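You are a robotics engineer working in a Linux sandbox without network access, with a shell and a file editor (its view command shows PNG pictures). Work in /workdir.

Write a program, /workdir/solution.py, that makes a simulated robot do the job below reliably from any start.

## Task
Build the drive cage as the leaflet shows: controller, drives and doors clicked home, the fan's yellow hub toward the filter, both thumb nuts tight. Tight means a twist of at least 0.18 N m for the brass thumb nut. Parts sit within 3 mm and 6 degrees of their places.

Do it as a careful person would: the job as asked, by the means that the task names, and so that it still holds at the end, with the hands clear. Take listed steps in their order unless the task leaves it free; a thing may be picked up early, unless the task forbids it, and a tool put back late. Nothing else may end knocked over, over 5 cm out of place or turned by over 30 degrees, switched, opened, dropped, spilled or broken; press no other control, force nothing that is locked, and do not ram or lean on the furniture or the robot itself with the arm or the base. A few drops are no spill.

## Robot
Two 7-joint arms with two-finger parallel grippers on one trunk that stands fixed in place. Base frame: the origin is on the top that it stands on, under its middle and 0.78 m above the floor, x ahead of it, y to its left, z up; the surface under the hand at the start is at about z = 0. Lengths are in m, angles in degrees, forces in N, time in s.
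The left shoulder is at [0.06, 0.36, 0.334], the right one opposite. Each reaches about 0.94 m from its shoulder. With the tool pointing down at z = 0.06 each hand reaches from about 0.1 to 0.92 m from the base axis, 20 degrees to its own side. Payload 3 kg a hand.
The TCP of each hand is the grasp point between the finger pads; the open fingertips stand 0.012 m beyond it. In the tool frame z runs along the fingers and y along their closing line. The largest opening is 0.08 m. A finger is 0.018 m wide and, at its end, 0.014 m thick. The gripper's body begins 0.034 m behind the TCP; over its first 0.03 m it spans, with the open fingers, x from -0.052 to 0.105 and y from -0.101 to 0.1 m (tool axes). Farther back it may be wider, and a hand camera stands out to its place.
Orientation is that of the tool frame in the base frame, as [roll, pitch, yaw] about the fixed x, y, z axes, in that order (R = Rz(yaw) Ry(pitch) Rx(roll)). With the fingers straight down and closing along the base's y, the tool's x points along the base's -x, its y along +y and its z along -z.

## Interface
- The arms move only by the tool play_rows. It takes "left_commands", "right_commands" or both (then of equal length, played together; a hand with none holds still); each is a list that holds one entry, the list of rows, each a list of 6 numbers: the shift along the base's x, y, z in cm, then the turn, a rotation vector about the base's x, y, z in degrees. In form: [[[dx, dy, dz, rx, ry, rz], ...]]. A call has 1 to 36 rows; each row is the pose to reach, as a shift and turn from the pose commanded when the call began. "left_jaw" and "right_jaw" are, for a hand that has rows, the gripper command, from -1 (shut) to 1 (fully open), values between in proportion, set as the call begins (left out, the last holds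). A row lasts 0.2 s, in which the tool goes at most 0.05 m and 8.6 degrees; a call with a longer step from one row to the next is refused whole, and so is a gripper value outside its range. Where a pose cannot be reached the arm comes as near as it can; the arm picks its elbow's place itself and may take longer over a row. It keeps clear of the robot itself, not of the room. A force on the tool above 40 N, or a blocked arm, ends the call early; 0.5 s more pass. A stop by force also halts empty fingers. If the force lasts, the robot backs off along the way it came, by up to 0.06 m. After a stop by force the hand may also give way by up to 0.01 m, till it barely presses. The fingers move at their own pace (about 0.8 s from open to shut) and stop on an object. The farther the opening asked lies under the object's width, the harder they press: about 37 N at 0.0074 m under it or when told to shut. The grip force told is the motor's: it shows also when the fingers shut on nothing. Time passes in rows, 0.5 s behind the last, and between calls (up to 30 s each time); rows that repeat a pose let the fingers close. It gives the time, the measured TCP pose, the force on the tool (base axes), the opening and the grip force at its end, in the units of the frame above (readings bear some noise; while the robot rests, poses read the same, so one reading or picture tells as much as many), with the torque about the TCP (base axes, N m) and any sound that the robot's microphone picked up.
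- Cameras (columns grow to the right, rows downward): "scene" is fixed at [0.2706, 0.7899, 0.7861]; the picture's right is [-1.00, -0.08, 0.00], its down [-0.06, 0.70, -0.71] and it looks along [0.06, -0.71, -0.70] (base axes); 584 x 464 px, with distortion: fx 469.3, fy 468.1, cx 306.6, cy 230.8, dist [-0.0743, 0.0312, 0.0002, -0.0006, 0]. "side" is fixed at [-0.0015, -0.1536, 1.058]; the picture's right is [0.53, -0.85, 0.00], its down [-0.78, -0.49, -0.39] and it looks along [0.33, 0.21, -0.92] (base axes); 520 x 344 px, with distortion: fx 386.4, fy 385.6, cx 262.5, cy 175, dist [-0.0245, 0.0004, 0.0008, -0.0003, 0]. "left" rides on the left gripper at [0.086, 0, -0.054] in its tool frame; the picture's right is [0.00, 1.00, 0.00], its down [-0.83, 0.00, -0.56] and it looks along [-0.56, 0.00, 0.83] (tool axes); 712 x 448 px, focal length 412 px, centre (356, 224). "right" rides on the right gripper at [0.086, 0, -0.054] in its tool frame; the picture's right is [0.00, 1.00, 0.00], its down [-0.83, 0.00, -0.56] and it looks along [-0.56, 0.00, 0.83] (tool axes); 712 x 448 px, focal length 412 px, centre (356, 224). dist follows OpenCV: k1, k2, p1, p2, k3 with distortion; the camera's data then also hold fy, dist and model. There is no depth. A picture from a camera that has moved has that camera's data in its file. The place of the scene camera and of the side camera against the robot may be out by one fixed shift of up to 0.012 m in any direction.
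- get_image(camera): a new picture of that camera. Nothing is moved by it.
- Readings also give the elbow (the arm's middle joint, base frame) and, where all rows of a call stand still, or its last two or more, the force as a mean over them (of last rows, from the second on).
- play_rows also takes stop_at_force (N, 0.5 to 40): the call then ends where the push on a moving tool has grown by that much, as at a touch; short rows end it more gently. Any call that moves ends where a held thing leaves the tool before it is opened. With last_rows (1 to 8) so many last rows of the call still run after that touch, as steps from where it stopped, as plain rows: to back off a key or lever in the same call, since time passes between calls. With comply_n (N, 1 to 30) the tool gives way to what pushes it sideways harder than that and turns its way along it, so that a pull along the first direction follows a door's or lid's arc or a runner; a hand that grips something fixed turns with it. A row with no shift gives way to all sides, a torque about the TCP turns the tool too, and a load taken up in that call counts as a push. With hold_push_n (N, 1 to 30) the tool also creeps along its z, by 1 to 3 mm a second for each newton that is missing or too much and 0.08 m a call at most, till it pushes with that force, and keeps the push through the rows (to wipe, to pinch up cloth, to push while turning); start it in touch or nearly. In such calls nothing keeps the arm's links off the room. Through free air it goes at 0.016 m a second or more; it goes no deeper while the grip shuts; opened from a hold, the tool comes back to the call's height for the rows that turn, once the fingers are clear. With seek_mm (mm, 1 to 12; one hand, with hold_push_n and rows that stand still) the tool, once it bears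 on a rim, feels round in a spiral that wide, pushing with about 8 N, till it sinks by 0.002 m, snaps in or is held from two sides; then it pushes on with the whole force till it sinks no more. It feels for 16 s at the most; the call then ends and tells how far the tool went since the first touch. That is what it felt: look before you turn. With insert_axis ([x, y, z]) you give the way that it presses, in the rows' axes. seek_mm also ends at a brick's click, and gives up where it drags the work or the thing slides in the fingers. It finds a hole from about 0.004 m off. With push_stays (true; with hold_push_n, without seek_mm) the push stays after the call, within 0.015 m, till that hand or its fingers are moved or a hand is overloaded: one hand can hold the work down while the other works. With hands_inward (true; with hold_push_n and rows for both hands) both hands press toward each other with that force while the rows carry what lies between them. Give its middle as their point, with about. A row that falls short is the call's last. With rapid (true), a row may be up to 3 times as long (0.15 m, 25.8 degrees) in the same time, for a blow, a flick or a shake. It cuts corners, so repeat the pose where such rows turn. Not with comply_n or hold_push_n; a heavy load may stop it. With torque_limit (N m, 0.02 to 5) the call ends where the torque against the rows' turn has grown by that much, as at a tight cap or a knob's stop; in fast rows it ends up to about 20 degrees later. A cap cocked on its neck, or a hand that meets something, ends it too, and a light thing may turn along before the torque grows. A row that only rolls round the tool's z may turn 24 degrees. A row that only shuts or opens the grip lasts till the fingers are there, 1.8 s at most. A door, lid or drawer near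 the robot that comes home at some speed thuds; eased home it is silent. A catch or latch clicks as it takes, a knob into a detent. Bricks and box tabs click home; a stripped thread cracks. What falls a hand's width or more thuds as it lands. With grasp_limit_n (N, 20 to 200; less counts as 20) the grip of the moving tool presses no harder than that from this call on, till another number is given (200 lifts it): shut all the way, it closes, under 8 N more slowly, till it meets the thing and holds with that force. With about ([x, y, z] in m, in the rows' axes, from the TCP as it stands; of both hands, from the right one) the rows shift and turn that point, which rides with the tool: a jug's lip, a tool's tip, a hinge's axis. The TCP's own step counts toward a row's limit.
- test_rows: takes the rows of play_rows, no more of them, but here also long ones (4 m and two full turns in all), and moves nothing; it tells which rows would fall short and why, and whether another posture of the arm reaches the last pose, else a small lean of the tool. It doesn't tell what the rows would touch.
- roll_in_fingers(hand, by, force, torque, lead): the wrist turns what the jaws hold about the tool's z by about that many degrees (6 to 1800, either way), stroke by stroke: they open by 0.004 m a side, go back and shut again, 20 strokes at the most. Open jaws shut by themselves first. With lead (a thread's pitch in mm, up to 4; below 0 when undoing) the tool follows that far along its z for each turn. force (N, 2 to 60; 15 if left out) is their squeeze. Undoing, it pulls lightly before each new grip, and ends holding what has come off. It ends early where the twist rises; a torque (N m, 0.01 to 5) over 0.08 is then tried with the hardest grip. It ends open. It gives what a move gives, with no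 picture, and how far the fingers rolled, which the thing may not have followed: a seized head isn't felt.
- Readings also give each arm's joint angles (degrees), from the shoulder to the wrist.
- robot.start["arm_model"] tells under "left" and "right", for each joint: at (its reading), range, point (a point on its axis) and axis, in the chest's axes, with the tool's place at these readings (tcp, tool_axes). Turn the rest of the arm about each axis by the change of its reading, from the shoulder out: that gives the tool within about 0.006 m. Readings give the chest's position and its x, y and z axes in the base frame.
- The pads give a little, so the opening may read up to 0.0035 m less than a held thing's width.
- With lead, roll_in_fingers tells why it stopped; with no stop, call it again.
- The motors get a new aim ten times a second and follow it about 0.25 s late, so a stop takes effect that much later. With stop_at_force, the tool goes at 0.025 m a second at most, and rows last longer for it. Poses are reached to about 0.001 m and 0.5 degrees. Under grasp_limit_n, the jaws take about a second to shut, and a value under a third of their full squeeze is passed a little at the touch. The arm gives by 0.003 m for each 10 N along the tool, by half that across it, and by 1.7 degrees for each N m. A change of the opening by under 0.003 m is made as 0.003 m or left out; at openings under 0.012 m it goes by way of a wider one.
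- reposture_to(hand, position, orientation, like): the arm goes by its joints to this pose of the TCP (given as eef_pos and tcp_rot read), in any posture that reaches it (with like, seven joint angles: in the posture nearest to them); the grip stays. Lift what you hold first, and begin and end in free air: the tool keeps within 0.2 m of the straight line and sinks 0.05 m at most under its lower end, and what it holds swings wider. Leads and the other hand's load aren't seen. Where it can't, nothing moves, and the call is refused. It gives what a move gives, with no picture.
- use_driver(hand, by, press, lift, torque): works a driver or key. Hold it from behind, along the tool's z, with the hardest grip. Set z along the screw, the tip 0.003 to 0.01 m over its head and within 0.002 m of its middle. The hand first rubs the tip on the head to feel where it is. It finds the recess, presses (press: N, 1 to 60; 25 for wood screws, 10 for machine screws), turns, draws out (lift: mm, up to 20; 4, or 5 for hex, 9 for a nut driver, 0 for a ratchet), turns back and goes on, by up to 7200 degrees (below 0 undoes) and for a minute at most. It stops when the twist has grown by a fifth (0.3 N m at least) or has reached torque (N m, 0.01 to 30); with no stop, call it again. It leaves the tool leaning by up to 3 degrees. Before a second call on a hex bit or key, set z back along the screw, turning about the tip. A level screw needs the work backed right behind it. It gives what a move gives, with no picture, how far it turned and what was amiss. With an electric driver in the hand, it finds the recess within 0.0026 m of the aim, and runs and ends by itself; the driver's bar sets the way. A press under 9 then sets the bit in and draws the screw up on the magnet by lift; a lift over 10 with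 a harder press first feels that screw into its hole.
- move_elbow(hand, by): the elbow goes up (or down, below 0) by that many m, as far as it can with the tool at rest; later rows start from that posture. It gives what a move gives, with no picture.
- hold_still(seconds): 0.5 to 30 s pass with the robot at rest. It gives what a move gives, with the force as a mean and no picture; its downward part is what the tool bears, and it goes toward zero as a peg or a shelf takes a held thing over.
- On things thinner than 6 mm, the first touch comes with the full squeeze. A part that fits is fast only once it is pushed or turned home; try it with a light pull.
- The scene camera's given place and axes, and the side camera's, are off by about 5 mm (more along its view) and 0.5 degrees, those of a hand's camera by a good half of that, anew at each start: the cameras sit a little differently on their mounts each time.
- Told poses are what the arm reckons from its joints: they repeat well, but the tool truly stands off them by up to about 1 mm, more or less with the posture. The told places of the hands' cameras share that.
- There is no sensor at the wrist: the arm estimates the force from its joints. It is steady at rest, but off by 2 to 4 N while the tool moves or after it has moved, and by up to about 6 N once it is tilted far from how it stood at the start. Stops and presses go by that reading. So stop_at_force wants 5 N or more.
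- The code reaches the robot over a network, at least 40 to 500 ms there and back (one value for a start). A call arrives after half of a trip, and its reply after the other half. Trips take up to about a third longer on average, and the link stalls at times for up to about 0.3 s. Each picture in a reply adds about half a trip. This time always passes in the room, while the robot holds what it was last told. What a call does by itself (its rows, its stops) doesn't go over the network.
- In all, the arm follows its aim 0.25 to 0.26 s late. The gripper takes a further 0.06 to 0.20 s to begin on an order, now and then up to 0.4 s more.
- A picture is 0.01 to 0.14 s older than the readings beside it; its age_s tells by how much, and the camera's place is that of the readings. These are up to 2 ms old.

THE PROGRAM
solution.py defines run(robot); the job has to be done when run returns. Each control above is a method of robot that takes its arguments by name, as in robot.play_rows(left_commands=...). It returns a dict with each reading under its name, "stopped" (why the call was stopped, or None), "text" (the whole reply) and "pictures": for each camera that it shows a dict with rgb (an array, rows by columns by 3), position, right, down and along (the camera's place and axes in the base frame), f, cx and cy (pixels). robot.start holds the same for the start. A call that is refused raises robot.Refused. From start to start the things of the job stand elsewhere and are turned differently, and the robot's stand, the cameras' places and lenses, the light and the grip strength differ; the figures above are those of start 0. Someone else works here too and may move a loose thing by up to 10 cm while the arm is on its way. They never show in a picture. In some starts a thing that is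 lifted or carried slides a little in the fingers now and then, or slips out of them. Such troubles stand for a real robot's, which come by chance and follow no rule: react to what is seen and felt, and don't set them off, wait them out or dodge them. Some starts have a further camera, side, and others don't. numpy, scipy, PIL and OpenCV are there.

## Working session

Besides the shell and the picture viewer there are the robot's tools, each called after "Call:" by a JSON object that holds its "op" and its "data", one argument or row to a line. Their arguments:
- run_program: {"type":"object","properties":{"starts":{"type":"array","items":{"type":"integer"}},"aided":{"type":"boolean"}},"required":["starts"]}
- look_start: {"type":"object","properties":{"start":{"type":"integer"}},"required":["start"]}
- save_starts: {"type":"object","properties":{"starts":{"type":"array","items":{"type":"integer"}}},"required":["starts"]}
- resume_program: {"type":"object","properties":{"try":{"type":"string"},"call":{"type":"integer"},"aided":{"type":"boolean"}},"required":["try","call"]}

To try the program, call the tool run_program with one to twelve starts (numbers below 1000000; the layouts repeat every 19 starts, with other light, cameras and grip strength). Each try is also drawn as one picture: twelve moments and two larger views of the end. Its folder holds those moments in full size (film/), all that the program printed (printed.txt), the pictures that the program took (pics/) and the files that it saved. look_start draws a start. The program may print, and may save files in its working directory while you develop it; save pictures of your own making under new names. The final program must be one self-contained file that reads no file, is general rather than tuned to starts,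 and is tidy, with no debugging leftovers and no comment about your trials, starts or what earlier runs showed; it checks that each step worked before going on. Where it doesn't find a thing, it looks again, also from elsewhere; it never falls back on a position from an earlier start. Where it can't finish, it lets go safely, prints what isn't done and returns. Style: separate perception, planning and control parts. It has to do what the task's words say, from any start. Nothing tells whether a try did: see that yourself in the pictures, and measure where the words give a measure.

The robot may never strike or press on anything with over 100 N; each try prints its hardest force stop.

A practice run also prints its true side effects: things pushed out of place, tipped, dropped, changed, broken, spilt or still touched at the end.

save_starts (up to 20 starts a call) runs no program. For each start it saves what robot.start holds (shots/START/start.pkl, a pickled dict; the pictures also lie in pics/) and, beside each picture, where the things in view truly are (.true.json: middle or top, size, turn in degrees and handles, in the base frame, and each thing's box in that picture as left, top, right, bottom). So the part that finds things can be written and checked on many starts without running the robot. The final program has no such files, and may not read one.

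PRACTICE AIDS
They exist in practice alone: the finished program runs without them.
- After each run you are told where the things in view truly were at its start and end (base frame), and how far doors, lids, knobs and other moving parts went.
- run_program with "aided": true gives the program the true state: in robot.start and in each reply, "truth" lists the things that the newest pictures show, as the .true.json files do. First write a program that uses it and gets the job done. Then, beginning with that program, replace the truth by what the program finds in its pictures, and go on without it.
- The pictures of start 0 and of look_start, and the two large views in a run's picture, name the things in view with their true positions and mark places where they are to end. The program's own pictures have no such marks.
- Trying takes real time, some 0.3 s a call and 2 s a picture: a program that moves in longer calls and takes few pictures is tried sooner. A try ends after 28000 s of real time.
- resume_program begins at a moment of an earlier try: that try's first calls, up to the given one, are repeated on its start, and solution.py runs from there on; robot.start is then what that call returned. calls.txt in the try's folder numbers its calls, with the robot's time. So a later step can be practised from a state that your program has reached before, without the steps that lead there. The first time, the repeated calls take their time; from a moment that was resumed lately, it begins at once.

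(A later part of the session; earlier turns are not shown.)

```bash
cd /workdir && cat src/i_planner.py
```

```text
# --- Ways for the arms.

CRUISE = 0.19  # nothing but the leaflet is higher than this
HOVER = 0.008  # a part is lined up this far over its mouth
FINGERTIP = 0.0122
NUT_OPENING, NUT_HOLD = 0.036, 0.0105  # the fingers around a nut on its stud, and the TCP over its middle
NUT_START = 0.005  # a nut meets the thread a little more than this over its seat
PRESS_POINTS = {"controller": (-3.2, 0, 55), "drive": (0, 0, 50), "fan": (0, 0, 35), "filter": (0, -17, 64.5),
                "door": (0, -11, 14.4), "bar": (0, 0, 4)}
AIMS = ("ready", "upright", "elsewhere")  # why a part is set down: to go in next, to turn it, or only to free it
ROUTE_MARGIN, LINK_MARGIN, HAND_MARGIN, ARMS_MARGIN = 0.015, 0.005, 0.0008, 0.015
PARKING_SPOTS = ((0.4, 0.42, 0.42), (0.3, 0.42, 0.55), (0.25, 0.42, 0.7), (0.25, 0.3, 0.7), (0.3, 0.58, 0.62))


def trace(start, *goals, step=0.012, turn_step=6.0):
    """Poses in even steps along straight lines through the goals."""
    poses = []
    for goal in goals:
        distance, angle = gap_between(start, goal)
        count = int(max(1, np.ceil(distance / step), np.ceil(angle / turn_step)))
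        poses += blend(start, goal, np.arange(1, count + 1) / count)
        start = goal
    return poses


def raised(pose, gear, height=CRUISE):
    """The pose straight above, at which all of the gear is at least at that height."""
    return shift(z=max(0.0, height - gear.at(pose).bottom())) @ pose


def spread_out(postures, apart):
    """Those postures that differ by so many degrees from all before them."""
    kept = np.ones(len(postures), bool)
    for index, posture in enumerate(postures):
        if kept[index]:
            kept[index + 1:] &= np.abs(postures[index + 1:] - posture).max(1) > apart
    return postures[kept]


def lean_of(tool):
    return 180 - tilt_of(tool)


class Way:
    """A stretch of tool poses. The arm comes to the first one through free air with `gear` (its hand and load),
    and goes on in straight lines; `checks` are pairs of boxes (hand, room) that must stay apart there."""

    def __init__(self, arm, poses, gear, checks=()):
        self.arm, self.poses, self.gear, self.checks = arm, poses, gear, checks
        self.postures, self.cost = None, np.inf


class Planner:
    def __init__(self, scene, arms):
        self.scene, self.arms = scene, arms
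        self.stows = {arm: self.find_stows(arm) for arm in arms}

    def room(self, without=()):
        return sum((arm.body.base for arm in self.arms), self.scene.boxes(without))

    def partner(self, arm):
        return next(other for other in self.arms if other is not arm)

    @staticmethod
    def sweep(arm, postures, gear):
        """The room that an arm and its gear take in some postures, without the shoulder."""
        return arm.body.boxes(postures, slice(1, None)) + gear.at(arm.linkage.state(postures)[0])

    def whole_sweep(self, arm, postures, gear):
        return self.sweep(arm, postures, gear) + arm.body.boxes(postures, slice(1))

    def find_stows(self, arm):
        """Postures in which an arm can wait, the easiest first, each with the room that it takes."""
        postures = [spread_out(arm.linkage.postures(shift(x, y * arm.side, z) @ DOWN), 18) for x, y, z in PARKING_SPOTS]
        costs = np.concatenate([arm.linkage.strain(q) + 0.12 * rank for rank, q in enumerate(postures)])
        return [(q, self.sweep(arm, q, hand_boxes(0.08)), arm.body.boxes(q, slice(1)))
                for q in np.vstack(postures)[np.argsort(costs)][:np.sum(costs < 1.6)] if abs(q[0]) < 100]

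    def free_stows(self, arm, avoid, room):
        """Yields the rank and posture of each stow that stays clear of both rooms."""
        for rank, (posture, limb, shoulder) in enumerate(self.stows[arm]):
            if avoid.clears(shoulder) and avoid.clears(limb) and limb.clears(room, 0.02):
                yield rank, posture

    def hindrance(self, way, postures, room):
        """What it costs to get the other arm out of a way; infinite where that can't be done."""
        needed = self.whole_sweep(way.arm, postures, way.gear).grown(ARMS_MARGIN / MM + 4)
        return next((0.3 * (rank > 0) for rank, _ in self.free_stows(self.partner(way.arm), needed, room)), np.inf)

    def paths(self, way, starts):
        return way.arm.linkage.follow(starts, trace(way.poses[0], *way.poses[1:], step=0.04, turn_step=10))

    def solve(self, way, room, avoid=None):
        """Chooses the postures for a way. Returns it, or None where there are none. The other arm is taken to
        stand aside, unless the room that it keeps is given as `avoid`."""
        arm, linkage, room = way.arm, way.arm.linkage, room + (avoid or NO_BOXES)
        headroom = way.gear.at(way.poses[0]).clearance(room, far=ROUTE_MARGIN + 0.003)
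        if headroom < 0.007 or not all(hand.clears(around, HAND_MARGIN) for hand, around in way.checks):
            return None
        paths = self.paths(way, spread_out(linkage.postures(way.poses[0]), 8))
        costs = (linkage.strain(paths.reshape(-1, 7)).reshape(paths.shape[:2]).max(1)
                 + np.abs(paths[:, 0] - arm.q).max(1) / 300 + 30 * (ROUTE_MARGIN + 0.003 - headroom))
        for batch in np.split(np.argsort(costs), [2, 12]):
            batch = batch[costs[batch] < min(way.cost, 4.0)]
            gaps = arm.body.gaps(paths[batch], room, ROUTE_MARGIN + 0.003)
            for index, gap in zip(batch, gaps):
                cost = costs[index] + 30 * (ROUTE_MARGIN + 0.003 - gap[0])
                if gap.min() > LINK_MARGIN and gap[0] > 0.007 and cost < way.cost:
                    cost += 0.0 if avoid else self.hindrance(way, paths[index], room)
                    if cost < way.cost:
                        way.postures, way.cost = paths[index], cost
        return way if way.postures is not None else None

    def shortcut(self, way, room):
        """The postures of a short straight move to the start of a way, where that does as well as a route."""
        arm = way.arm
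        distance, angle = gap_between(arm.aim, way.poses[0])
        if distance > 0.2 or angle > 45:
            return None
        paths = self.paths(Way(arm, [arm.aim] + way.poses, way.gear), arm.q)
        onward = paths[:, -len(way.postures):].reshape(-1, 7)
        margin = min(ROUTE_MARGIN, arm.gear().at([arm.aim, way.poses[0]]).clearance(room) - MM)
        if (not len(paths) or arm.linkage.strain(onward).max() > way.cost + 0.3
                or arm.body.gaps(paths, room, 0.01).min() < LINK_MARGIN
                or not arm.gear().at(trace(arm.aim, way.poses[0])).clears(room, margin)):
            return None
        return paths[0]

    # Routes through free air: straight lines in the joints.

    def swing(self, arm, a, b):
        return a + np.linspace(0, 1, 2 + int(np.abs(b - a).max() / 4))[:, None] * (b - a)

    def passable(self, arm, a, b, gear, room, margin):
        postures = self.swing(arm, a, b)
        points = arm.linkage.state(postures)[0][:, :3, 3]
        line = unit(points[-1] - points[0])
        along = np.clip((points - points[0]) @ line, 0, np.linalg.norm(points[-1] - points[0]))
        return (np.linalg.norm(points - points[0] - np.outer(along, line), axis=1).max() < 0.17
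                and points[:, 2].min() > points[[0, -1], 2].min() - 0.035
                and self.sweep(arm, postures, gear).clears(room, margin))

    def stopovers(self, arm, goal, gear, room, count):
        """Free postures that a route to the goal may pass through: above both ends, and around the line between."""
        lifted = [q for end in (arm.q, goal) for tool in arm.linkage.state(end)[0] for path in arm.linkage.follow(
            end, [shift(z=z) @ tool for z in (0.04, 0.08, 0.12, 0.16)]) for q in path[2::2]]
        random = np.random.default_rng(count)
        shares = random.uniform(-0.1, 1.1, (6 * count, 1))
        spread = np.array([18, 18, 14, 18, 14, 18, 20]) * np.linspace(0.4, 1.0 + count / 60, len(shares))[:, None]
        postures = arm.q + shares * (goal - arm.q) + spread * random.normal(size=spread.shape)
        tools, most = arm.linkage.state(postures)[0], max(1.6, *arm.linkage.strain(np.array([arm.q, goal])))
        postures = postures[(arm.linkage.leeway(postures) > 8) & (tools[:, 2, 2] < -0.4) & (tools[:, 2, 3] > CRUISE)
                            & (arm.linkage.strain(postures) < most)]
        postures = [*lifted, *(stow[0] for stow in self.stows[arm][:3]), *postures]
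        return list(itertools.islice((q for q in postures if self.sweep(arm, q, gear).clears(room, 0.02)), count))

    def route(self, arm, goal, gear, room, banned=()):
        """The postures by which the arm gets to a goal posture, or None. It doesn't begin with a banned one."""
        margin = min(ROUTE_MARGIN, self.sweep(arm, np.array([arm.q, goal]), gear).clearance(room) - 0.002)
        if margin < -0.012:
            return None
        if not banned and self.passable(arm, arm.q, goal, gear, room, margin):
            return [goal]
        for count in (40, 120):
            stops = [arm.q, goal] + self.stopovers(arm, goal, gear, room, count)
            queue, reached = [(0.0, 0.0, [0])], set()
            while queue:
                _, cost, path = heapq.heappop(queue)
                a, b = stops[path[-2:][0]], stops[path[-1]]
                if (path[-1] in reached or len(path) == 2 and any(np.abs(b - q).max() < 1 for q in banned)
                        or len(path) > 1 and not self.passable(arm, a, b, gear, room, margin)):
                    continue
                if path[-1] == 1:
                    return [stops[i] for i in path[1:]]
                reached.add(path[-1])
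                for index in set(range(len(stops))) - reached:
                    total = cost + 30 + np.abs(stops[index] - b).max()
                    onward = np.abs(goal - stops[index]).max() + 30 * (index != 1)
                    heapq.heappush(queue, (total + 1.3 * onward, total, path + [index]))
        return None

    # Ways to look, to stand aside, to pick and to place.

    def viewings(self, arm, target, views, blinds=NO_BOXES, avoid=None):
        """Yields the ways to those views (distance, heading, pitch from straight down) that can be taken."""
        room = self.room([self.partner(arm).load])
        for distance, yaw, pitch in views:
            optic = np.degrees(np.arccos(arm.mount[2, 2]))
            tool = turn("z", yaw) @ turn("y", optic - pitch) @ DOWN
            camera = tool @ arm.mount
            tool[:3, 3] = target - distance * camera[:3, 2] - camera[:3, 3]
            ray = Boxes.spanning((pm(1), pm(1), (20, distance / MM - 60))).at(tool @ arm.mount)
            if ray.clears(blinds):
                way = self.solve(Way(arm, [tool], arm.gear()), room, avoid)
                if way and way.cost < 2.0:
                    yield way

    def observings(self, way, place):
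        """Yields ways for the other hand to see a part that comes along a way into its place, by its face."""
        other, cage = self.partner(way.arm), self.scene.cage
        target = carry(cage.pose, [*place.pose[:2, 3], RIM * MM + 0.03])
        yaw = -other.side * abs(heading(cage.pose))
        views = [(d, yaw + more, pitch) for pitch, more, d in itertools.product((55, 45), (0, 20, -20, 45, -45), (0.33, 0.4))]
        avoid = (self.sweep(way.arm, way.postures, way.gear) + way.arm.boxes()).grown(12)
        return self.viewings(other, target, views, PALM.at(way.poses[1]), avoid)

    def parkings(self, arm, avoid):
        """Yields ways to postures that leave the room `avoid` free."""
        for _, posture in self.free_stows(arm, avoid, self.room([arm.load])):
            way = Way(arm, list(arm.linkage.state(posture)[0]), arm.gear())
            way.postures, way.cost = posture[None], -np.inf
            yield way

    def picking(self, arm, thing, grasp):
        """The way to a grasp from where the hand's camera sees it, and up again."""
        tool, hand = thing.pose @ grasp.hold, hand_boxes(grasp.opening)
        room, others = self.room(), self.room([thing])
        top = raised(tool, HULLS[thing.kind].at(inverse(grasp.hold)) + hand)
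        for back in (max(0.11, 0.2 - tool[2, 3]), 0.11):
            entry = tool @ shift(z=-back)
            checks = [(hand.at(trace(entry, tool)), room), (hand.at(trace(tool, top)), others)]
            way = self.solve(Way(arm, [entry, tool, top], hand, checks), room)
            if way:
                return way
        return None

    def lowest_rise(self, arm, grasp, place, seated):
        """How far over its seat a part still is where the hand can take it no lower; None if that is too high."""
        rises = np.arange(place.drop, (NUT_START if place.kind == "nut" else 0) - 1e-6, -MM)
        hands = hand_boxes(grasp.released()).at([shift(z=z) @ seated @ grasp.hold for z in rises])
        free = hands.clearances(self.room([arm.load]), far=0.004).reshape(len(rises), -1).min(1)
        count = np.cumprod(free > 1.5 * HAND_MARGIN).sum()
        return rises[count - 1] if count else None

    def placing(self, arm, kind, grasp, place, symmetries=None):
        """The way that brings a held part over its place and as far down as the hand can go."""
        room, hand = self.room([arm.load]), hand_boxes(grasp.released())
        gear, best = hand + HULLS[kind].at(inverse(grasp.hold)), None
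        for symmetry in symmetries or place.symmetries:
            seated = self.scene.cage.pose @ place.pose @ symmetry
            rise = self.lowest_rise(arm, grasp, place, seated)
            if rise is not None:
                lowest, hover = (shift(z=z) @ seated @ grasp.hold for z in (rise, place.entry + HOVER))
                entry = raised(hover, gear)
                way = self.solve(Way(arm, [entry, hover, lowest], gear, [(hand.at(trace(entry, hover)), room)]), room)
                if way and (best is None or way.cost < best.cost):
                    way.symmetry, best = symmetry, way
        return best

    def handiest(self, ways, last):
        """Of some ways the one that is easiest, with the arm that was used last if that will do."""
        room = self.room()
        return min(filter(None, (self.solve(way, room) for way in ways)), default=None,
                   key=lambda way: way.cost + (way.arm is not last) + gap_between(way.arm.aim, way.poses[0])[1] / 100)

    def pressing(self, thing, rise, last):
        """The way of shut fingertips onto a part that stands over its seat: above it, touching it, and home."""
        hand, ways = hand_boxes(0.0), []
        for arm, yaw in grid(self.arms, (90, -90, 0, 180)):
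            home = thing.pose @ shift(*np.array(PRESS_POINTS[thing.kind]) * MM) @ shift(z=FINGERTIP) @ turn("z", yaw) @ DOWN
            touch = shift(z=max(rise, 0.0)) @ home
            checks = [(hand.at(shift(z=-2 * MM) @ home), self.room([thing]))]
            ways.append(Way(arm, [raised(touch, hand), touch, home], hand_boxes(arm.gap), checks))
        return self.handiest(ways, last)

    def screwing(self, nut, rise, last):
        """The way of open fingers down around a nut on its stud, with room for the wrist to roll."""
        hand, ways = hand_boxes(NUT_OPENING), []
        for arm, yaw in grid(self.arms, range(0, 360, 45)):
            tool = shift(*nut.pose[:3, 3]) @ shift(z=max(rise, 0.0) + NUT_HOLD) @ turn("z", yaw) @ DOWN
            ways.append(Way(arm, [raised(tool, hand), tool], hand + ROLLING))
        return self.handiest(ways, last)

    def lowerings(self, arm, thing):
        """Yields ways straight down onto free spots of the table, for a part whose hold isn't known."""
        room, size = self.room([thing]), thing.shape.radius / MM
        gear = hand_boxes(arm.gap) + Boxes.spanning((pm(size), pm(size), (0, 2 * size)))
        for spot, yaw in grid(self.free_spots(arm, thing)[:8], (0, 45, -45, 90, -90)):
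            tool = shift(*spot, FINGERTIP + 2 * MM) @ turn("z", yaw) @ DOWN
            checks = [(hand_boxes(0.08).at(trace(shift(z=0.2) @ tool, tool)), room)]
            way = self.solve(Way(arm, [raised(tool, gear, 0.05), tool], arm.gear(), checks), room)
            if way:
                yield way

    def grasp_options(self, thing, arms, grasps=None):
        """Triples of a cost, an arm and a grasp that leaves the hand clear of everything, the likeliest first."""
        grasps = [g for g in (grasps_of(thing.kind) if grasps is None else grasps) if lean_of(thing.pose @ g.hold) < 48]
        best = {}
        for grasp, gap in zip(grasps, hand_room(grasps, thing.pose, self.room([thing]))):
            cost = grasp.cost + lean_of(thing.pose @ grasp.hold) / 100 + max(0.0, 0.002 - gap) * 100
            if gap > 1.3 * HAND_MARGIN and cost < best.get(grasp.family, (np.inf,))[0]:
                best[grasp.family] = cost, grasp
        options = [(cost + max(0.0, -thing.pose[1, 3] * arm.side) * 3 + thing.tries.count((arm, grasp.family)), arm, grasp)
                   for cost, grasp in best.values() for arm in arms]
        return sorted(options, key=lambda option: option[0])

    def grasp_again(self, arm, thing, grasp, planned):
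        """The grasp of the same family for a part that was seen anew; None if the part is far from where it was
        planned for, or if none fits."""
        if thing.kind == "nut":
            thing.pose = thing.pose @ turn("z", heading(inverse(thing.pose) @ planned))
        distance, angle = gap_between(planned, thing.pose)
        if distance > 0.015 or angle > 12:
            return None
        family = [g for g in (rough_grasps(thing) if grasp.rough else grasps_of(thing.kind)) if g.family == grasp.family]
        return next((option[2] for option in self.grasp_options(thing, [arm], family)), None)

    def fetching(self, thing, place, arms, last=None, enough=0.0):
        """The best arm, grasp and way to pick a part so that it can go straight into its place."""
        best = (np.inf, None)
        for cost, arm, grasp in self.grasp_options(thing, arms):
            cost += 0.0 if arm is last else 0.3
            if cost + 0.5 < best[0]:
                placing = self.placing(arm, thing.kind, grasp, place)
                way = placing and self.picking(arm, thing, grasp)
                if way and cost + way.cost + placing.cost < best[0]:
                    best = cost + way.cost + placing.cost, (thing, grasp, way)
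                    if best[0] < enough:
                        break
        return best

    def next_pick(self, things, place, last):
        """The part, grasp and way to pick next: for the place if one will do, else to set it down in a better way."""
        plan = min((self.fetching(thing, place, self.arms, last) for thing in things), key=lambda option: option[0])[1]
        if plan:
            return plan
        for limit, aim in grid((2.0, np.inf), AIMS):
            options = [(*option, thing) for thing in things
                       for option in self.grasp_options(thing, self.arms, rough_grasps(thing) if aim == "elsewhere" else None)]
            for _, thing, grasp, way in self.easiest_first(options, aim):
                if way.cost < limit and self.setting_down(way.arm, thing, grasp, place, aim):
                    return thing, grasp, way
        raise Trouble(f"no hand can take a {place.kind}")

    def easiest_first(self, options, aim):
        """Yields the options (cost, arm, grasp, thing) that serve an aim with their ways, by their total cost."""
        solved = []
        for cost, arm, grasp, thing in sorted(options, key=lambda option: option[0]):
            while solved and solved[0][0] < cost + 0.8:
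                yield solved.pop(0)
            way = self.stances_for(thing, grasp, aim) and self.picking(arm, thing, grasp)
            if way:
                solved = sorted(solved + [(cost + way.cost, thing, grasp, way)], key=lambda option: option[0])
        yield from solved

    @staticmethod
    def stances_for(thing, grasp, aim):
        """The poses at the table's origin in which a grasp can set a part down for an aim, the most upright first."""
        tilt, lying = tilt_of(thing.pose), frame((0, 0, 0), thing.pose[:3, :3])
        limit = {"ready": 45 if thing.kind == "door" else 95, "upright": tilt - 10, "elsewhere": tilt + 10}[aim]
        poses = [s.pose for s in sorted(STANCES[thing.kind], key=lambda s: s.tilt) if s.steady and s.tilt < limit]
        if aim == "elsewhere":
            poses.append(shift(z=-carry(lying, thing.shape.corners)[:, 2].min()) @ lying)
        return [pose for pose in poses if lean_of(pose @ grasp.hold) < 48
                and hand_boxes(grasp.released()).at(pose @ grasp.hold).bottom() > -2 * MM]

    def free_spots(self, arm, thing):
        """Points on the table with room around them, those that lie well for the arm first."""
        (near, far), (right, left) = self.scene.extent
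        points = np.array(grid(np.arange(max(near, 0.15), far - 0.08, 0.03), np.arange(right + 0.08, left - 0.08, 0.03)))
        probes = Boxes.spanning((pm(1), pm(1), (2, 100))).at([shift(x, y) for x, y in points])
        things = sum((t.boxes() for t in self.scene.things if t is not thing), MAST)
        gaps = probes.clearances(sum((other.body.base for other in self.arms), things), far=0.12)
        costs = (np.linalg.norm(points - [0.48, 0.25 * arm.side], axis=1)
                 + 0.5 * np.linalg.norm(points - thing.pose[:2, 3], axis=1) - 3 * gaps)
        spots = []
        for index in np.argsort(costs):
            if gaps[index] > thing.shape.radius + 0.015 and all(np.linalg.norm(points[index] - s) > 0.07 for s in spots):
                spots.append(points[index])
        return spots

    def setting_down(self, arm, thing, grasp, place, aim):
        """A pose on the table that serves an aim, and the way to set the part down in it; None if there is none."""
        room, hand = self.room([thing]), hand_boxes(grasp.released())
        gear, now = hand + HULLS[thing.kind].at(inverse(grasp.hold)), thing.pose @ grasp.hold
        for stance, spot in grid(self.stances_for(thing, grasp, aim), self.free_spots(arm, thing)[:10]):
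            poses = [shift(*spot) @ turn("z", yaw) @ stance for yaw in range(0, 360, 30)]
            best = None
            for pose in sorted(poses, key=lambda p: gap_between(p @ grasp.hold, now)[1]):
                tool = shift(z=max(0.8 * MM, MM - hand.at(pose @ grasp.hold).bottom())) @ pose @ grasp.hold
                entry, away = raised(tool, gear, 0.1), tool @ shift(z=-0.11)
                checks = [(hand.at(trace(entry, tool, away)), room)]
                way = self.solve(Way(arm, [entry, tool, away], gear, checks), room)
                if way and way.cost < 1.5 and (best is None or way.cost < best[1].cost - 0.3):
                    if self.could_take(thing, pose, place, aim):
                        best = pose, way
            if best:
                return best
        return None

    def could_take(self, thing, pose, place, aim):
        """Whether a part could be taken on from a pose: into its place, or else into a more upright stance."""
        now, thing.pose = thing.pose, pose
        try:
            return self.fetching(thing, place, self.arms, enough=np.inf)[1] is not None or aim != "ready" and any(
                self.stances_for(thing, grasp, "upright") and self.picking(arm, thing, grasp)
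                for _, arm, grasp in self.grasp_options(thing, self.arms))
        finally:
            thing.pose = now
```

```bash
cd /workdir && cat src/j_motion.py
```

```text
# ======================================================================================
# Control
# ======================================================================================

EMPTY_GAP = 0.0004  # shut fingers with nothing between them read less than this
NUT_TWIST, NUT_LEAD = 0.3, 1.0  # N m and mm


class Trouble(Exception):
    """A step didn't go as planned."""


class NoWay(Trouble):
    """An arm finds no route."""


def nearest_rotation(matrix):
    left, _, right = np.linalg.svd(np.asarray(matrix, float))
    return left @ right


def camera_axes(data):
    return nearest_rotation(np.c_[data["right"], data["down"], data["along"]])


class Arm:
    """The state of one arm. `aim` is the commanded pose and `tool` the measured one."""

    def __init__(self, hand, start):
        self.hand, self.load, self.grasp = hand, None, None
        chest = frame(start["chest position"], nearest_rotation(np.transpose(start["chest axes"])))
        self.linkage = Linkage(start["arm_model"][hand], chest)
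        self.body = ArmBody(self.linkage)
        self.side = np.sign(self.linkage.shoulder[1])
        self.read(start)
        self.aim = self.tool
        self.mount = inverse(self.tool) @ frame(start["pictures"][hand]["position"], camera_axes(start["pictures"][hand]))

    def read(self, reply):
        def value(name):
            return np.array(reply[f"{self.hand}_{name}"], float)

        self.q, self.gap, self.force = value("joint angles"), float(value("finger_gap")), value("force")
        self.tool = frame(value("eef_pos"), Rotation.from_euler("xyz", value("tcp_rot"), degrees=True).as_matrix())
        if self.load:
            self.load.pose = self.tool @ inverse(self.grasp.hold)

    def take(self, thing, grasp):
        """Notes that the fingers hold a thing where it now is."""
        thing.doubts *= thing is self.load
        self.load, self.grasp = thing, copy.copy(grasp)
        self.grasp.hold = inverse(thing.pose) @ self.tool

    def gear(self):
        """The hand and what it holds, in the tool frame."""
        held = HULLS[self.load.kind].at(inverse(self.grasp.hold)) if self.load else NO_BOXES
        return hand_boxes(self.gap) + held

    def boxes(self):
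        return self.body.boxes(self.q) + self.gear().at(self.tool)

    def holds_well(self):
        return self.grasp.fits(self.gap)


class Motion:
    """Moves the arms and takes their pictures."""

    def __init__(self, robot, arms, planner):
        self.robot, self.arms, self.planner = robot, arms, planner
        self.clicks = 0

    def call(self, control, **arguments):
        log_before()  #D
        reply = getattr(self.robot, control)(**arguments)
        for arm in self.arms:
            arm.read(reply)
        self.clicks += any(sound in str(reply.get("heard")) for sound in ("snap", "click"))
        log_reply(control, reply)  #D
        return reply

    def snap(self, arm):
        reply = self.robot.get_image(camera=arm.hand)
        data = reply["pictures"][arm.hand]
        other = self.planner.partner(arm)
        tool = frame(arm.tool[:3, 3], camera_axes(data) @ arm.mount[:3, :3].T)
        fingers = fingers_shape(arm.gap)
        around = MAST + arm.body.base + other.body.base + arm.body.boxes(arm.q, slice(3)) + other.boxes()
        picture = Picture(data, arm.hand, tool, arm.gap,
                          [(fingers, tool), (fingers_shape(other.gap), other.tool), (PALM_SHAPE, other.tool)],
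                          [carry(tool, solid.corners) for solid in fingers.solids] + list(around.corners()))
        log_picture(reply, picture)  #D
        return picture

    def move(self, arm, *goals, step=0.04, guard=None, opening=None):
        """Moves in straight lines through the goals. With `guard` it stops where the force has grown by so many
        newtons, and returns whether it got there."""
        poses = trace(arm.aim, *goals, step=step, turn_step=min(8.0, 400 * step))
        while poses:
            start, batch, poses = arm.aim, poses[:35], poses[35:]
            rows = [np.r_[(p[:3, 3] - start[:3, 3]) * 100, np.degrees(rotation_vector(p[:3, :3] @ start[:3, :3].T))].tolist()
                    for p in batch + batch[-1:]]
            arguments = {f"{arm.hand}_commands": [rows]}
            if guard:
                arguments["stop_at_force"] = guard
            if opening is not None:
                arguments[f"{arm.hand}_jaw"] = float(np.clip(opening / 0.04 - 1, -1, 1))
            stopped = self.call("play_rows", **arguments)["stopped"]
            arm.aim = batch[-1]
            if stopped:
                self.stopped_on(arm, trace(start, *batch, step=0.2 * MM), stopped)
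                if guard and "the force on the tool" in stopped:
                    return False
                raise Trouble(f"the {arm.hand} arm was stopped: {stopped}")
        distance, angle = gap_between(arm.aim, arm.tool)
        if not guard and (distance > 0.004 or angle > 2.5):
            arm.aim = arm.tool
            raise Trouble(f"the {arm.hand} arm fell short")
        return True

    @staticmethod
    def stopped_on(arm, line, why):
        """After a stop the commanded pose is the measured one, or the nearest to it on the line."""
        nearest = min(line, key=lambda pose: np.linalg.norm(pose[:3, 3] - arm.tool[:3, 3]))
        arm.aim = nearest if "row's line" in why else arm.tool

    def set_fingers(self, arm, opening):
        if abs(opening - arm.gap) > MM:
            self.move(arm, arm.aim, opening=opening)

    def screw(self, arm, degrees):
        """Turns a nut between the fingers clockwise, following its thread. Returns whether it came tight."""
        reply = self.call("roll_in_fingers", hand=arm.hand, by=float(degrees), force=15, torque=NUT_TWIST, lead=NUT_LEAD)
        arm.aim = frame(arm.tool[:3, 3], (arm.aim @ turn("z", heading(inverse(arm.aim) @ arm.tool)))[:3, :3])
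        log(" roll", reply["text"][:reply["text"].index("t: ")], reply["stopped"], arm.tool)  #D
        return "rose to the torque" in reply["text"]

    def swing(self, arm, posture, pose):
        """Goes by the joints to a pose. Returns False if the robot refuses."""
        try:
            reply = self.call("reposture_to", hand=arm.hand, position=pose[:3, 3].tolist(), like=posture.tolist(),
                              orientation=Rotation.from_matrix(pose[:3, :3]).as_euler("xyz", degrees=True).tolist())
        except self.robot.Refused:
            log("refused", arm.hand, arm.q, posture)  #D
            return False
        log(" swing", arm.hand, np.abs(arm.q - posture).max())  #D
        distance, angle = gap_between(pose, arm.tool)
        arm.aim = pose
        if reply["stopped"] or distance > 0.004 or angle > 2.5:
            arm.aim = arm.tool
            raise Trouble(f"the {arm.hand} arm didn't get there: {reply['stopped']}")
        return True

    def reach(self, way, may_disturb=True):
        """Brings an arm to the start of a way. The other arm stands aside where it is too near."""
        arm, planner = way.arm, self.planner
        partner, room, banned = planner.partner(arm), planner.room([arm.load]), []
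        needed = planner.whole_sweep(arm, way.postures, way.gear)
        for _ in range(10):
            around = room if may_disturb else room + partner.boxes().grown(8)
            near = planner.shortcut(way, around)
            route = [] if near is not None else planner.route(arm, way.postures[0], arm.gear(), around, banned)
            if route is None:
                break
            postures = near if near is not None else np.vstack(
                [planner.swing(arm, a, b) for a, b in zip([arm.q] + route, route)])
            if may_disturb and not self.stand_aside(partner, needed + planner.whole_sweep(arm, postures, arm.gear())):
                may_disturb = False
                if not (self.stand_aside(partner, needed) or self.park(arm) and self.stand_aside(partner, needed)):
                    break
            elif near is not None:
                self.move(arm, way.poses[0])
                return
            elif self.swing(arm, route[0], way.poses[0] if len(route) == 1 else arm.linkage.state(route[0])[0][0]):
                if len(route) == 1:
                    return
                banned = []
            else:
                banned.append(route[0])
                if may_disturb:
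                    self.park(partner, (needed + planner.whole_sweep(arm, postures, arm.gear())).grown(80))
        raise NoWay(f"there is no free way for the {arm.hand} arm")

    def reach_any(self, ways, may_disturb=True):
        """Goes to the first of a few ways that there is a route to; returns it, or None."""
        for way in itertools.islice(ways, 4):
            try:
                self.reach(way, may_disturb)
                return way
            except NoWay:
                pass
        return None

    def park(self, arm, avoid=NO_BOXES):
        """Takes an arm to a waiting posture outside some room. Returns False if it can't."""
        ways = self.planner.parkings(arm, avoid + self.planner.partner(arm).boxes().grown(12))
        return self.reach_any(ways, may_disturb=False) is not None

    def stand_aside(self, arm, needed):
        """Gets an arm out of the room that the other one needs, by a wide margin if that is possible."""
        return (needed.clears(arm.boxes(), 0.025) or self.park(arm, needed.grown(35))
                or needed.clears(arm.boxes(), 0.7 * ARMS_MARGIN) or self.park(arm, needed.grown(ARMS_MARGIN / MM)))

    def rise(self, arm):
        """Takes a hand up into free air by the first of some straight ways that is clear."""
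        room = self.planner.room([arm.load])
        for back in (0.0, 0.04, 0.1):
            away = arm.aim @ shift(z=-back)
            poses = [away, raised(away, arm.gear())]
            hands = hand_boxes(arm.gap).at(trace(arm.aim, *poses))
            if hands.clearance(room) > min(0.0, hand_boxes(arm.gap).at(arm.aim).clearance(room)) - MM:
                break
        else:
            poses = [raised(arm.aim, arm.gear())]
        self.move(arm, blend(arm.aim, poses[0], [1])[0], *poses[1:], step=0.02)
```

```bash
cd /workdir && cat src/k_job.py
```

```text
# --- The job.

SURVEY = ((0.36, 0.37, 5), (0.17, 0.13, -15), (0.36, 0.12, 0), (0.56, 0.15, 18))  # x, y to the arm's side, pitch
SEARCH_ORDER = ("bar", "door", "controller", "filter", "drive", "fan", "nut")  # the easiest to tell first
TOUCH, PUSHES = 12.0, (20.0, 27.0, 33.0)  # newtons: a stop at a touch, and pushes that click a part home
ATTEMPTS = 10
SEATED = 0.0022  # a part that is seen less than this over its seat is in it


class Surveyor:
    """Points the hand cameras at the table to find the parts."""

    def __init__(self, scene, vision, planner, motion):
        self.scene, self.vision, self.planner, self.motion = scene, vision, planner, motion

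    def snap(self, arm):
        picture = self.motion.snap(arm)
        if arm.hand in self.vision.greys:
            picture.balance(self.vision.greys[arm.hand])
        return picture

    def look(self, target, views, arms=None, without=()):
        """A list with the picture from the first view that an empty hand can take; empty if there is none."""
        for arm in arms or sorted(self.motion.arms, key=lambda a: -a.side * target[1]):
            ways = self.planner.viewings(arm, np.array(target), views, self.scene.solid_room(without))
            if not arm.load and self.motion.reach_any(ways):
                return [self.snap(arm)]
        return []

    def survey(self, needed):
        """Finds the cage and the parts, and calibrates the cameras."""
        scene, vision, pictures = self.scene, self.vision, []
        for arm in self.motion.arms:
            own = [picture for x, y, pitch in SURVEY for picture in self.look(
                (x, y * arm.side, 0), [(d, yaw, pitch) for yaw, d in grid((0, 20, -20), (0.5, 0.55))], [arm])]
            vision.learn_camera(arm.hand, arm.mount, own)
            pictures += own
        scans = vision.scans(pictures)
        for kind in ("cage", "leaflet"):
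            vision.discover(scans, kind, 1)
        if not scene.of_kind("cage"):
            self.search("cage", (0.35, 0.0))
        scene.extent = table_extent(scans, scene.cage.pose[:2, 3], scene.extent)
        log("extent", np.array(scene.extent))  #D
        middle = carry(scene.cage.pose, (0, 0, 0.1))
        around = [picture for arm, yaw in grid(self.motion.arms, (-75, 0, 75, 150)) for picture in self.look(
            middle, [(d, arm.side * yaw + more, 20) for more, d in grid((0, -15, 15), (0.3, 0.35))], [arm], [scene.cage])]
        vision.calibrate(around)
        pictures += around
        scans = vision.scans(pictures)
        for kind in SEARCH_ORDER:
            vision.discover(scans, kind, needed.count(kind))
        scene.surveyed = True
        del scans
        for thing in scene.parts():
            vision.polish(thing, pictures)
        log_scene(self)  #D
        for thing in sorted(scene.parts(), key=lambda t: t.merit):
            if thing.merit < 0.55:
                self.inspect(thing)
        for kind in SEARCH_ORDER:
            for _ in range(needed.count(kind) - len(scene.of_kind(kind))):
                likely = scene.of_kind(kind) or scene.of_kind("drive" if kind in ("controller", "filter") else "bar")
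                self.search(kind, (likely or [scene.cage])[0].pose[:2, 3])
        vision.find_rests(pictures)
        log_scene(self)  #D

    def close_views(self, target, without, distances=(0.28, 0.36)):
        """Pictures of a point from two sides."""
        return [picture for yaws in ((-40, -70, -10, -100), (40, 70, 100, 10)) for picture in self.look(
            target, [(d, yaw, pitch) for pitch, d, yaw in itertools.product((25, 10, -10), distances, yaws)], without=without)]

    def inspect(self, thing):
        """Looks closely at a loose thing. Where it isn't there, it is struck from the scene."""
        pictures = self.close_views(carry(thing.pose, thing.shape.centre), [thing])
        if pictures and not self.vision.track(thing, pictures):
            self.scene.things.remove(thing)
        return thing in self.scene.things

    def settle_facing(self, thing):
        """Looks at a plate's face to tell which way it is turned."""
        target, normal = carry(thing.pose, thing.shape.centre), heading(thing.pose)
        for side in (180, 0):
            pictures = self.look(target, [(d, (normal + side + more + 180) % 360 - 180, pitch) for pitch, more, d in
                                          itertools.product((35, 22), (0, 25, -25, 45, -45), (0.26, 0.34))], without=[thing])
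            if pictures and self.vision.faces_right_way(thing, pictures):
                thing.facing_known = True
                return
        raise Trouble(f"can't tell which way the {thing.kind} faces")

    def cage_views(self, place):
        """Yields growing lists of pictures of a place: from where the hands are, then from more sides."""
        pictures = [self.snap(arm) for arm in self.motion.arms if not arm.load]
        yield pictures
        target = carry(self.scene.cage.pose, [*place.pose[:2, 3], RIM * MM])
        for yaws in ((-60, -90, -30), (60, 90, 30), (0, 180)):
            pictures = pictures + self.look(target, [(d, yaw, pitch) for pitch, d, yaw in itertools.product(
                (25, 10), (0.24, 0.3), yaws)], without=self.scene.things)
            yield pictures[-3:]

    def height_over_seat(self, thing):
        """How far over its seat a part is seen. Where it isn't seen in its place at all, it counts as lost."""
        for pictures in self.cage_views(thing.place):
            rise = self.vision.rise_in_place(thing, pictures)
            if rise is not None:
                log_truth(thing)  #D
                return rise
        self.scene.lose(thing)
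        raise Trouble("it isn't in its place")

    def find_again(self, lost, places):
        """Finds a lost part: in a free place that it may have fallen into, or else on the table."""
        cage = self.scene.cage
        for place in places:
            seat = Thing(lost.kind, cage.pose @ place.pose)
            if (place.kind == lost.kind != "nut" and not self.scene.occupant(place)
                    and np.linalg.norm((seat.pose - lost.pose)[:2, 3]) < 0.04):
                seat.place = place
                if any(self.vision.rise_in_place(seat, pictures) is not None
                       for pictures in itertools.islice(self.cage_views(place), 2)):
                    self.scene.things.append(seat)
                    break
        else:
            self.search(lost.kind, lost.pose[:2, 3])
        self.scene.lost.remove(lost)

    def search_views(self, near):
        """Yields lists of pictures of the table, from a point outward."""
        yield self.close_views((*near, 0.02), self.scene.things, (0.36, 0.44))
        (low, far), (right, left) = self.scene.extent
        spots = grid(np.linspace(max(low, 0.08), far - 0.2, 3), np.linspace(right + 0.12, left - 0.12, 4))
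        for yaws, spot in grid(((0, 30, -30), (90, -90, 60, -60)), sorted(spots, key=lambda s: np.linalg.norm(s - near))):
            yield self.look((*spot, 0.0), [(d, yaw, pitch) for pitch, d, yaw in itertools.product(
                (5, 25, -15), (0.4, 0.5), yaws)], without=self.scene.things)

    def search(self, kind, near):
        """Looks over the table until one more thing of a kind is found."""
        for pictures in filter(None, self.search_views(np.array(near))):
            for thing in self.vision.discover(self.vision.scans(pictures), kind, 1):
                log("found", kind, thing.merit, thing.pose)  #D
                if kind == "cage" or len(pictures) > 1 and self.vision.track(thing, pictures) or self.inspect(thing):
                    return thing
        raise Trouble(f"the {kind} can't be found")


class Handler:
    """Picks parts up and sets them down."""

    def __init__(self, scene, vision, planner, motion, surveyor):
        self.scene, self.vision, self.planner, self.motion, self.surveyor = scene, vision, planner, motion, surveyor
        self.last_arm = None

    def pick(self, thing, grasp, way):
        """Takes a part, following it in the hand's pictures. Returns early where it has to be planned anew."""
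        arm, motion, planned = way.arm, self.motion, thing.pose
        log("pick", thing.kind, arm.hand, thing.pose, "hold", grasp.hold, grasp.opening)  #D
        thing.tries.append((arm, grasp.family))
        motion.set_fingers(arm, grasp.opening)
        motion.reach(way)
        pictures = []
        for back in (0.055, 0.015):
            pictures.append(self.surveyor.snap(arm))
            if not self.vision.track(thing, pictures) and not self.vision.track(thing, pictures[-1:]):
                self.scene.lose(thing)
                raise Trouble("it isn't where it was")
            log_truth(thing)  #D
            grasp = self.planner.grasp_again(arm, thing, grasp, planned)
            if grasp is None:
                return motion.rise(arm)
            if not motion.move(arm, thing.pose @ grasp.hold @ shift(z=-back), step=0.02, opening=grasp.opening,
                               guard=TOUCH + 3):
                raise Trouble("the hand met something")
        if not motion.move(arm, arm.aim @ shift(z=0.015), step=0.005, guard=TOUCH):
            raise Trouble("the fingers met something")
        motion.move(arm, arm.aim, opening=0.0)
        log(" grip", arm.gap / MM, grasp.width / MM, arm.force)  #D
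        if not grasp.fits(arm.gap):
            motion.move(arm, arm.aim, opening=grasp.opening)
            raise Trouble("the fingers didn't close on it")
        thing.pose = swivelled(thing.pose, grasp.skew, arm.tool[:3, 3])
        arm.take(thing, grasp)
        self.last_arm = arm
        if not motion.move(arm, shift(z=0.025) @ arm.aim, step=0.005, guard=TOUCH + 6):
            self.release(arm)
            raise Trouble("it doesn't come up freely")
        thing.tries = []
        motion.move(arm, raised(arm.aim, arm.gear()), step=0.03)

    def measure(self, arm, observer=None):
        """Finds out how the held part sits in the fingers."""
        thing = arm.load
        pictures = [self.surveyor.snap(a) for a in (arm, observer) if a]
        sights = [self.vision.anchored(p, [thing]) if observer else self.vision.sight(p, [thing]) for p in pictures]
        fit = self.vision.held_pose(thing, arm.tool, sights)
        log(" held", fit.support, fit.count, inverse(thing.pose) @ fit.pose)  #D
        if fit.support < 0.4 or not arm.holds_well():
            thing.doubts += 1
            raise Trouble("it can't be made out in the fingers")
        thing.pose = fit.pose
        arm.take(thing, arm.grasp)
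        log_truth(thing)  #D

    def set_down(self, arm, place):
        """Lays the held part on the table, so that it can be taken in a better way."""
        thing, motion = arm.load, self.motion
        if not arm.grasp.rough:
            self.measure(arm)
        plan = next(filter(None, (self.planner.setting_down(arm, thing, arm.grasp, place, aim) for aim in AIMS)), None)
        if plan is None:
            return self.put_away(arm)
        pose, way = plan
        log("set down", pose)  #D
        motion.reach(way)
        if not motion.move(arm, shift(z=0.015) @ way.poses[1], step=0.02, guard=TOUCH):
            thing.doubts += 1
            raise Trouble("it met something on the way down")
        motion.move(arm, way.poses[1], step=0.005, guard=TOUCH)
        self.release(arm)
        thing.pose = pose
        motion.move(arm, way.poses[2], step=0.02)

    def put_away(self, arm):
        """Lowers what the fingers hold, however it sits in them, until it touches the table, and lets go."""
        thing, motion = arm.load, self.motion
        way = motion.reach_any(self.planner.lowerings(arm, thing))
        if way is None:
            raise Trouble("there is no room to set it down")
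        log("put away", way.poses[1])  #D
        motion.move(arm, way.poses[1], step=0.005, guard=TOUCH)
        arm.load = arm.grasp = None
        self.scene.lose(thing)
        motion.move(arm, arm.aim, opening=min(0.08, arm.gap + 0.03))
        motion.move(arm, way.poses[0], step=0.02)

    def release(self, arm):
        opening = arm.grasp.released()
        if not arm.holds_well():
            raise Trouble("it has slid in the fingers")
        arm.load = arm.grasp = None
        self.motion.move(arm, arm.aim, opening=opening)

    def recover(self):
        """Notes what has left the fingers, brings both hands up into free air, and gets rid of a doubtful hold."""
        for arm in self.motion.arms:
            if arm.load and arm.gap < EMPTY_GAP:
                self.scene.lose(arm.load)
                arm.load = arm.grasp = None
            self.motion.rise(arm)
        for arm in self.motion.arms:
            if arm.load and (arm.load.doubts > 1 or not arm.holds_well()):
                self.put_away(arm)


class Job:
    """Takes the parts to their places one after the other."""

    def __init__(self, robot):
        self.scene, self.arms = Scene(), [Arm(hand, robot.start) for hand in HANDS]
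        self.vision, self.planner = Vision(self.scene), Planner(self.scene, self.arms)
        self.motion = Motion(robot, self.arms, self.planner)
        self.surveyor = Surveyor(self.scene, self.vision, self.planner, self.motion)
        self.handler = Handler(self.scene, self.vision, self.planner, self.motion, self.surveyor)
        self.places, self.done, self.clicks_before = leaflet_places(), 0, 0

    def build(self):
        if not self.scene.surveyed:
            self.surveyor.survey([place.kind for place in self.places])
        for place in self.places[self.done:]:
            self.fill(place)
            self.done += 1

    def fill(self, place):
        """Gets a part into a place and home, trying anew after each trouble."""
        for attempt in range(ATTEMPTS):
            try:
                log("=== fill", place.kind, place.pose[0, 3] / MM)  #D
                if attempt:
                    self.handler.recover()
                for _ in range(12):
                    if self.scene.occupant(place):
                        return self.seat(self.scene.occupant(place))
                    self.advance(place)
                raise Trouble("no hand gets a good hold of it")
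            except Trouble as trouble:
                log("TROUBLE", trouble)  #D
                print(f"{place.kind}: {trouble}")
        raise Trouble(f"the {place.kind} doesn't go into its place")

    def advance(self, place):
        """Takes the next step toward filling a place."""
        arm = next((arm for arm in self.arms if arm.load), None)
        loose = [thing for thing in self.scene.of_kind(place.kind) if thing.place is None]
        if arm and not arm.grasp.rough and self.planner.placing(arm, place.kind, arm.grasp, place):
            self.insert(arm, place)
        elif arm:
            self.handler.set_down(arm, place)
        elif self.scene.lost:
            self.surveyor.find_again(self.scene.lost[0], self.places[self.done:])
        elif place.kind in ("controller", "fan") and not loose[0].facing_known:
            self.surveyor.settle_facing(loose[0])
        else:
            self.handler.pick(*self.planner.next_pick(loose, place, self.handler.last_arm))

    def insert(self, arm, place):
        """Lines the held part up over its place, lowers it into the cage and lets go."""
        thing, motion, handler = arm.load, self.motion, self.handler
        motion.reach(way := self.planner.placing(arm, place.kind, arm.grasp, place))
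        view = motion.reach_any(self.planner.observings(way, place), may_disturb=False)
        observer = view and view.arm
        log(" observer", observer and observer.tool)  #D
        seated = self.scene.cage.pose @ place.pose @ way.symmetry
        hover = shift(z=place.entry + HOVER) @ seated
        handler.measure(arm, observer)
        way = self.planner.placing(arm, place.kind, arm.grasp, place, [way.symmetry])
        if way is None:
            return
        if not motion.move(arm, way.poses[0], guard=TOUCH + 6) or not motion.move(arm, way.poses[1], step=0.015, guard=TOUCH):
            thing.doubts += 1
            raise Trouble("it met something over the cage")
        for _ in range(3):
            handler.measure(arm, observer)
            miss = np.linalg.norm(carry(thing.pose, thing.shape.corners) - carry(hover, thing.shape.corners), axis=1).max()
            log(" miss", miss / MM, inverse(hover) @ thing.pose)  #D
            rise = self.planner.lowest_rise(arm, arm.grasp, place, seated)
            if rise is None or miss > 0.02:
                return motion.rise(arm)
            motion.move(arm, hover @ arm.grasp.hold, step=0.012, guard=TOUCH)
            if miss < 2.5 * MM:
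                break
        self.clicks_before = motion.clicks
        motion.move(arm, shift(z=rise + (MM if place.clicks else 0)) @ seated @ arm.grasp.hold, step=0.005, guard=TOUCH)
        height = thing.pose[2, 3] - seated[2, 3]
        log(" lowered", height / MM, rise / MM, arm.force)  #D
        if height > rise + 3 * MM:
            thing.doubts += 1
            raise Trouble("it caught on the way in")
        if place.kind == "nut":
            return self.start_nut(arm, place)
        handler.release(arm)
        thing.pose, thing.place = seated, place
        motion.move(arm, shift(z=0.02) @ arm.aim, step=0.01)
        motion.move(arm, raised(arm.aim, arm.gear()))

    def seat(self, thing):
        """Gets a part that is in its place all the way home; one that won't go there is to be taken out again."""
        place = thing.place
        for attempt in range(4):
            rise = self.surveyor.height_over_seat(thing)
            clicked = self.motion.clicks > self.clicks_before or attempt > 1
            if rise < SEATED and (clicked or not place.clicks) and (thing.kind != "nut" or thing.tight):
                return
            if thing.kind == "nut":
                self.tighten(thing, rise)
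            elif attempt < 3 and self.press(thing, rise) and rise < SEATED:
                return
        if thing.kind != "nut":
            thing.pose, thing.place = shift(z=rise) @ thing.pose, None
        raise Trouble("it doesn't go home")

    def press(self, thing, rise):
        """Presses on a part with the shut fingertips. Returns whether it clicked."""
        motion = self.motion
        way = self.planner.pressing(thing, rise, self.handler.last_arm)
        if way is None:
            raise Trouble("no hand can press it")
        arm, (above, touch, home) = way.arm, way.poses
        motion.reach(way)
        motion.set_fingers(arm, 0.0)
        motion.move(arm, shift(z=0.006) @ touch, step=0.01, guard=TOUCH)
        for push in PUSHES if thing.place.clicks else (TOUCH,):
            if motion.clicks == self.clicks_before or not thing.place.clicks:
                motion.move(arm, shift(z=-0.016) @ home, step=0.001, guard=push)
                log(" pressed", push, (arm.tool[2, 3] - home[2, 3]) / MM, arm.force, motion.clicks - self.clicks_before)  #D
                motion.move(arm, shift(z=0.005) @ arm.aim)
        motion.move(arm, shift(z=0.02) @ touch, step=0.02)
        motion.move(arm, above)
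        return motion.clicks > self.clicks_before

    def start_nut(self, arm, place):
        """Turns the held nut onto the thread of its stud."""
        thing, motion = arm.load, self.motion
        if not arm.holds_well():
            raise Trouble("it has left the fingers")
        arm.load = arm.grasp = None
        thing.pose, thing.place = self.scene.cage.pose @ place.pose, place
        motion.screw(arm, 540)
        motion.move(arm, shift(z=0.03) @ arm.aim, step=0.01, opening=NUT_OPENING)
        motion.move(arm, raised(arm.aim, arm.gear()))

    def tighten(self, thing, rise):
        """Runs a started nut down until its twist rises."""
        motion = self.motion
        way = self.planner.screwing(thing, rise, self.handler.last_arm)
        if way is None:
            raise Trouble("no hand can turn it")
        arm = way.arm
        motion.reach(way)
        motion.set_fingers(arm, NUT_OPENING)
        if not motion.move(arm, way.poses[1], step=0.01, guard=TOUCH):
            raise Trouble("the fingers met something")
        thing.tight = motion.screw(arm, np.clip(360 * (rise / MM / NUT_LEAD + 1.5), 540, 1800))
        log_nut(self, arm, thing)  #D
        motion.move(arm, arm.aim, opening=NUT_OPENING)
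        motion.move(arm, shift(z=0.03) @ arm.aim, step=0.01)
        motion.move(arm, raised(arm.aim, arm.gear()))

    def finish(self):
        """Sets down what is still held, and takes both hands clear."""
        for _ in range(3):
            try:
                self.handler.recover()
                for arm in self.arms:
                    if arm.load:
                        self.handler.put_away(arm)
                for arm in self.arms:
                    self.motion.park(arm)
                return
            except Trouble as trouble:
                print(f"Clearing up: {trouble}")


def run(robot):
    job = Job(robot)
    log_begin(job, robot)  #D
    try:
        job.build()
        print("The drive cage is built.")
    except Trouble as trouble:
        print(f"Stopped: {trouble}")
        print("Not done:", ", ".join(place.kind for place in job.places[job.done:]))
    job.finish()
```

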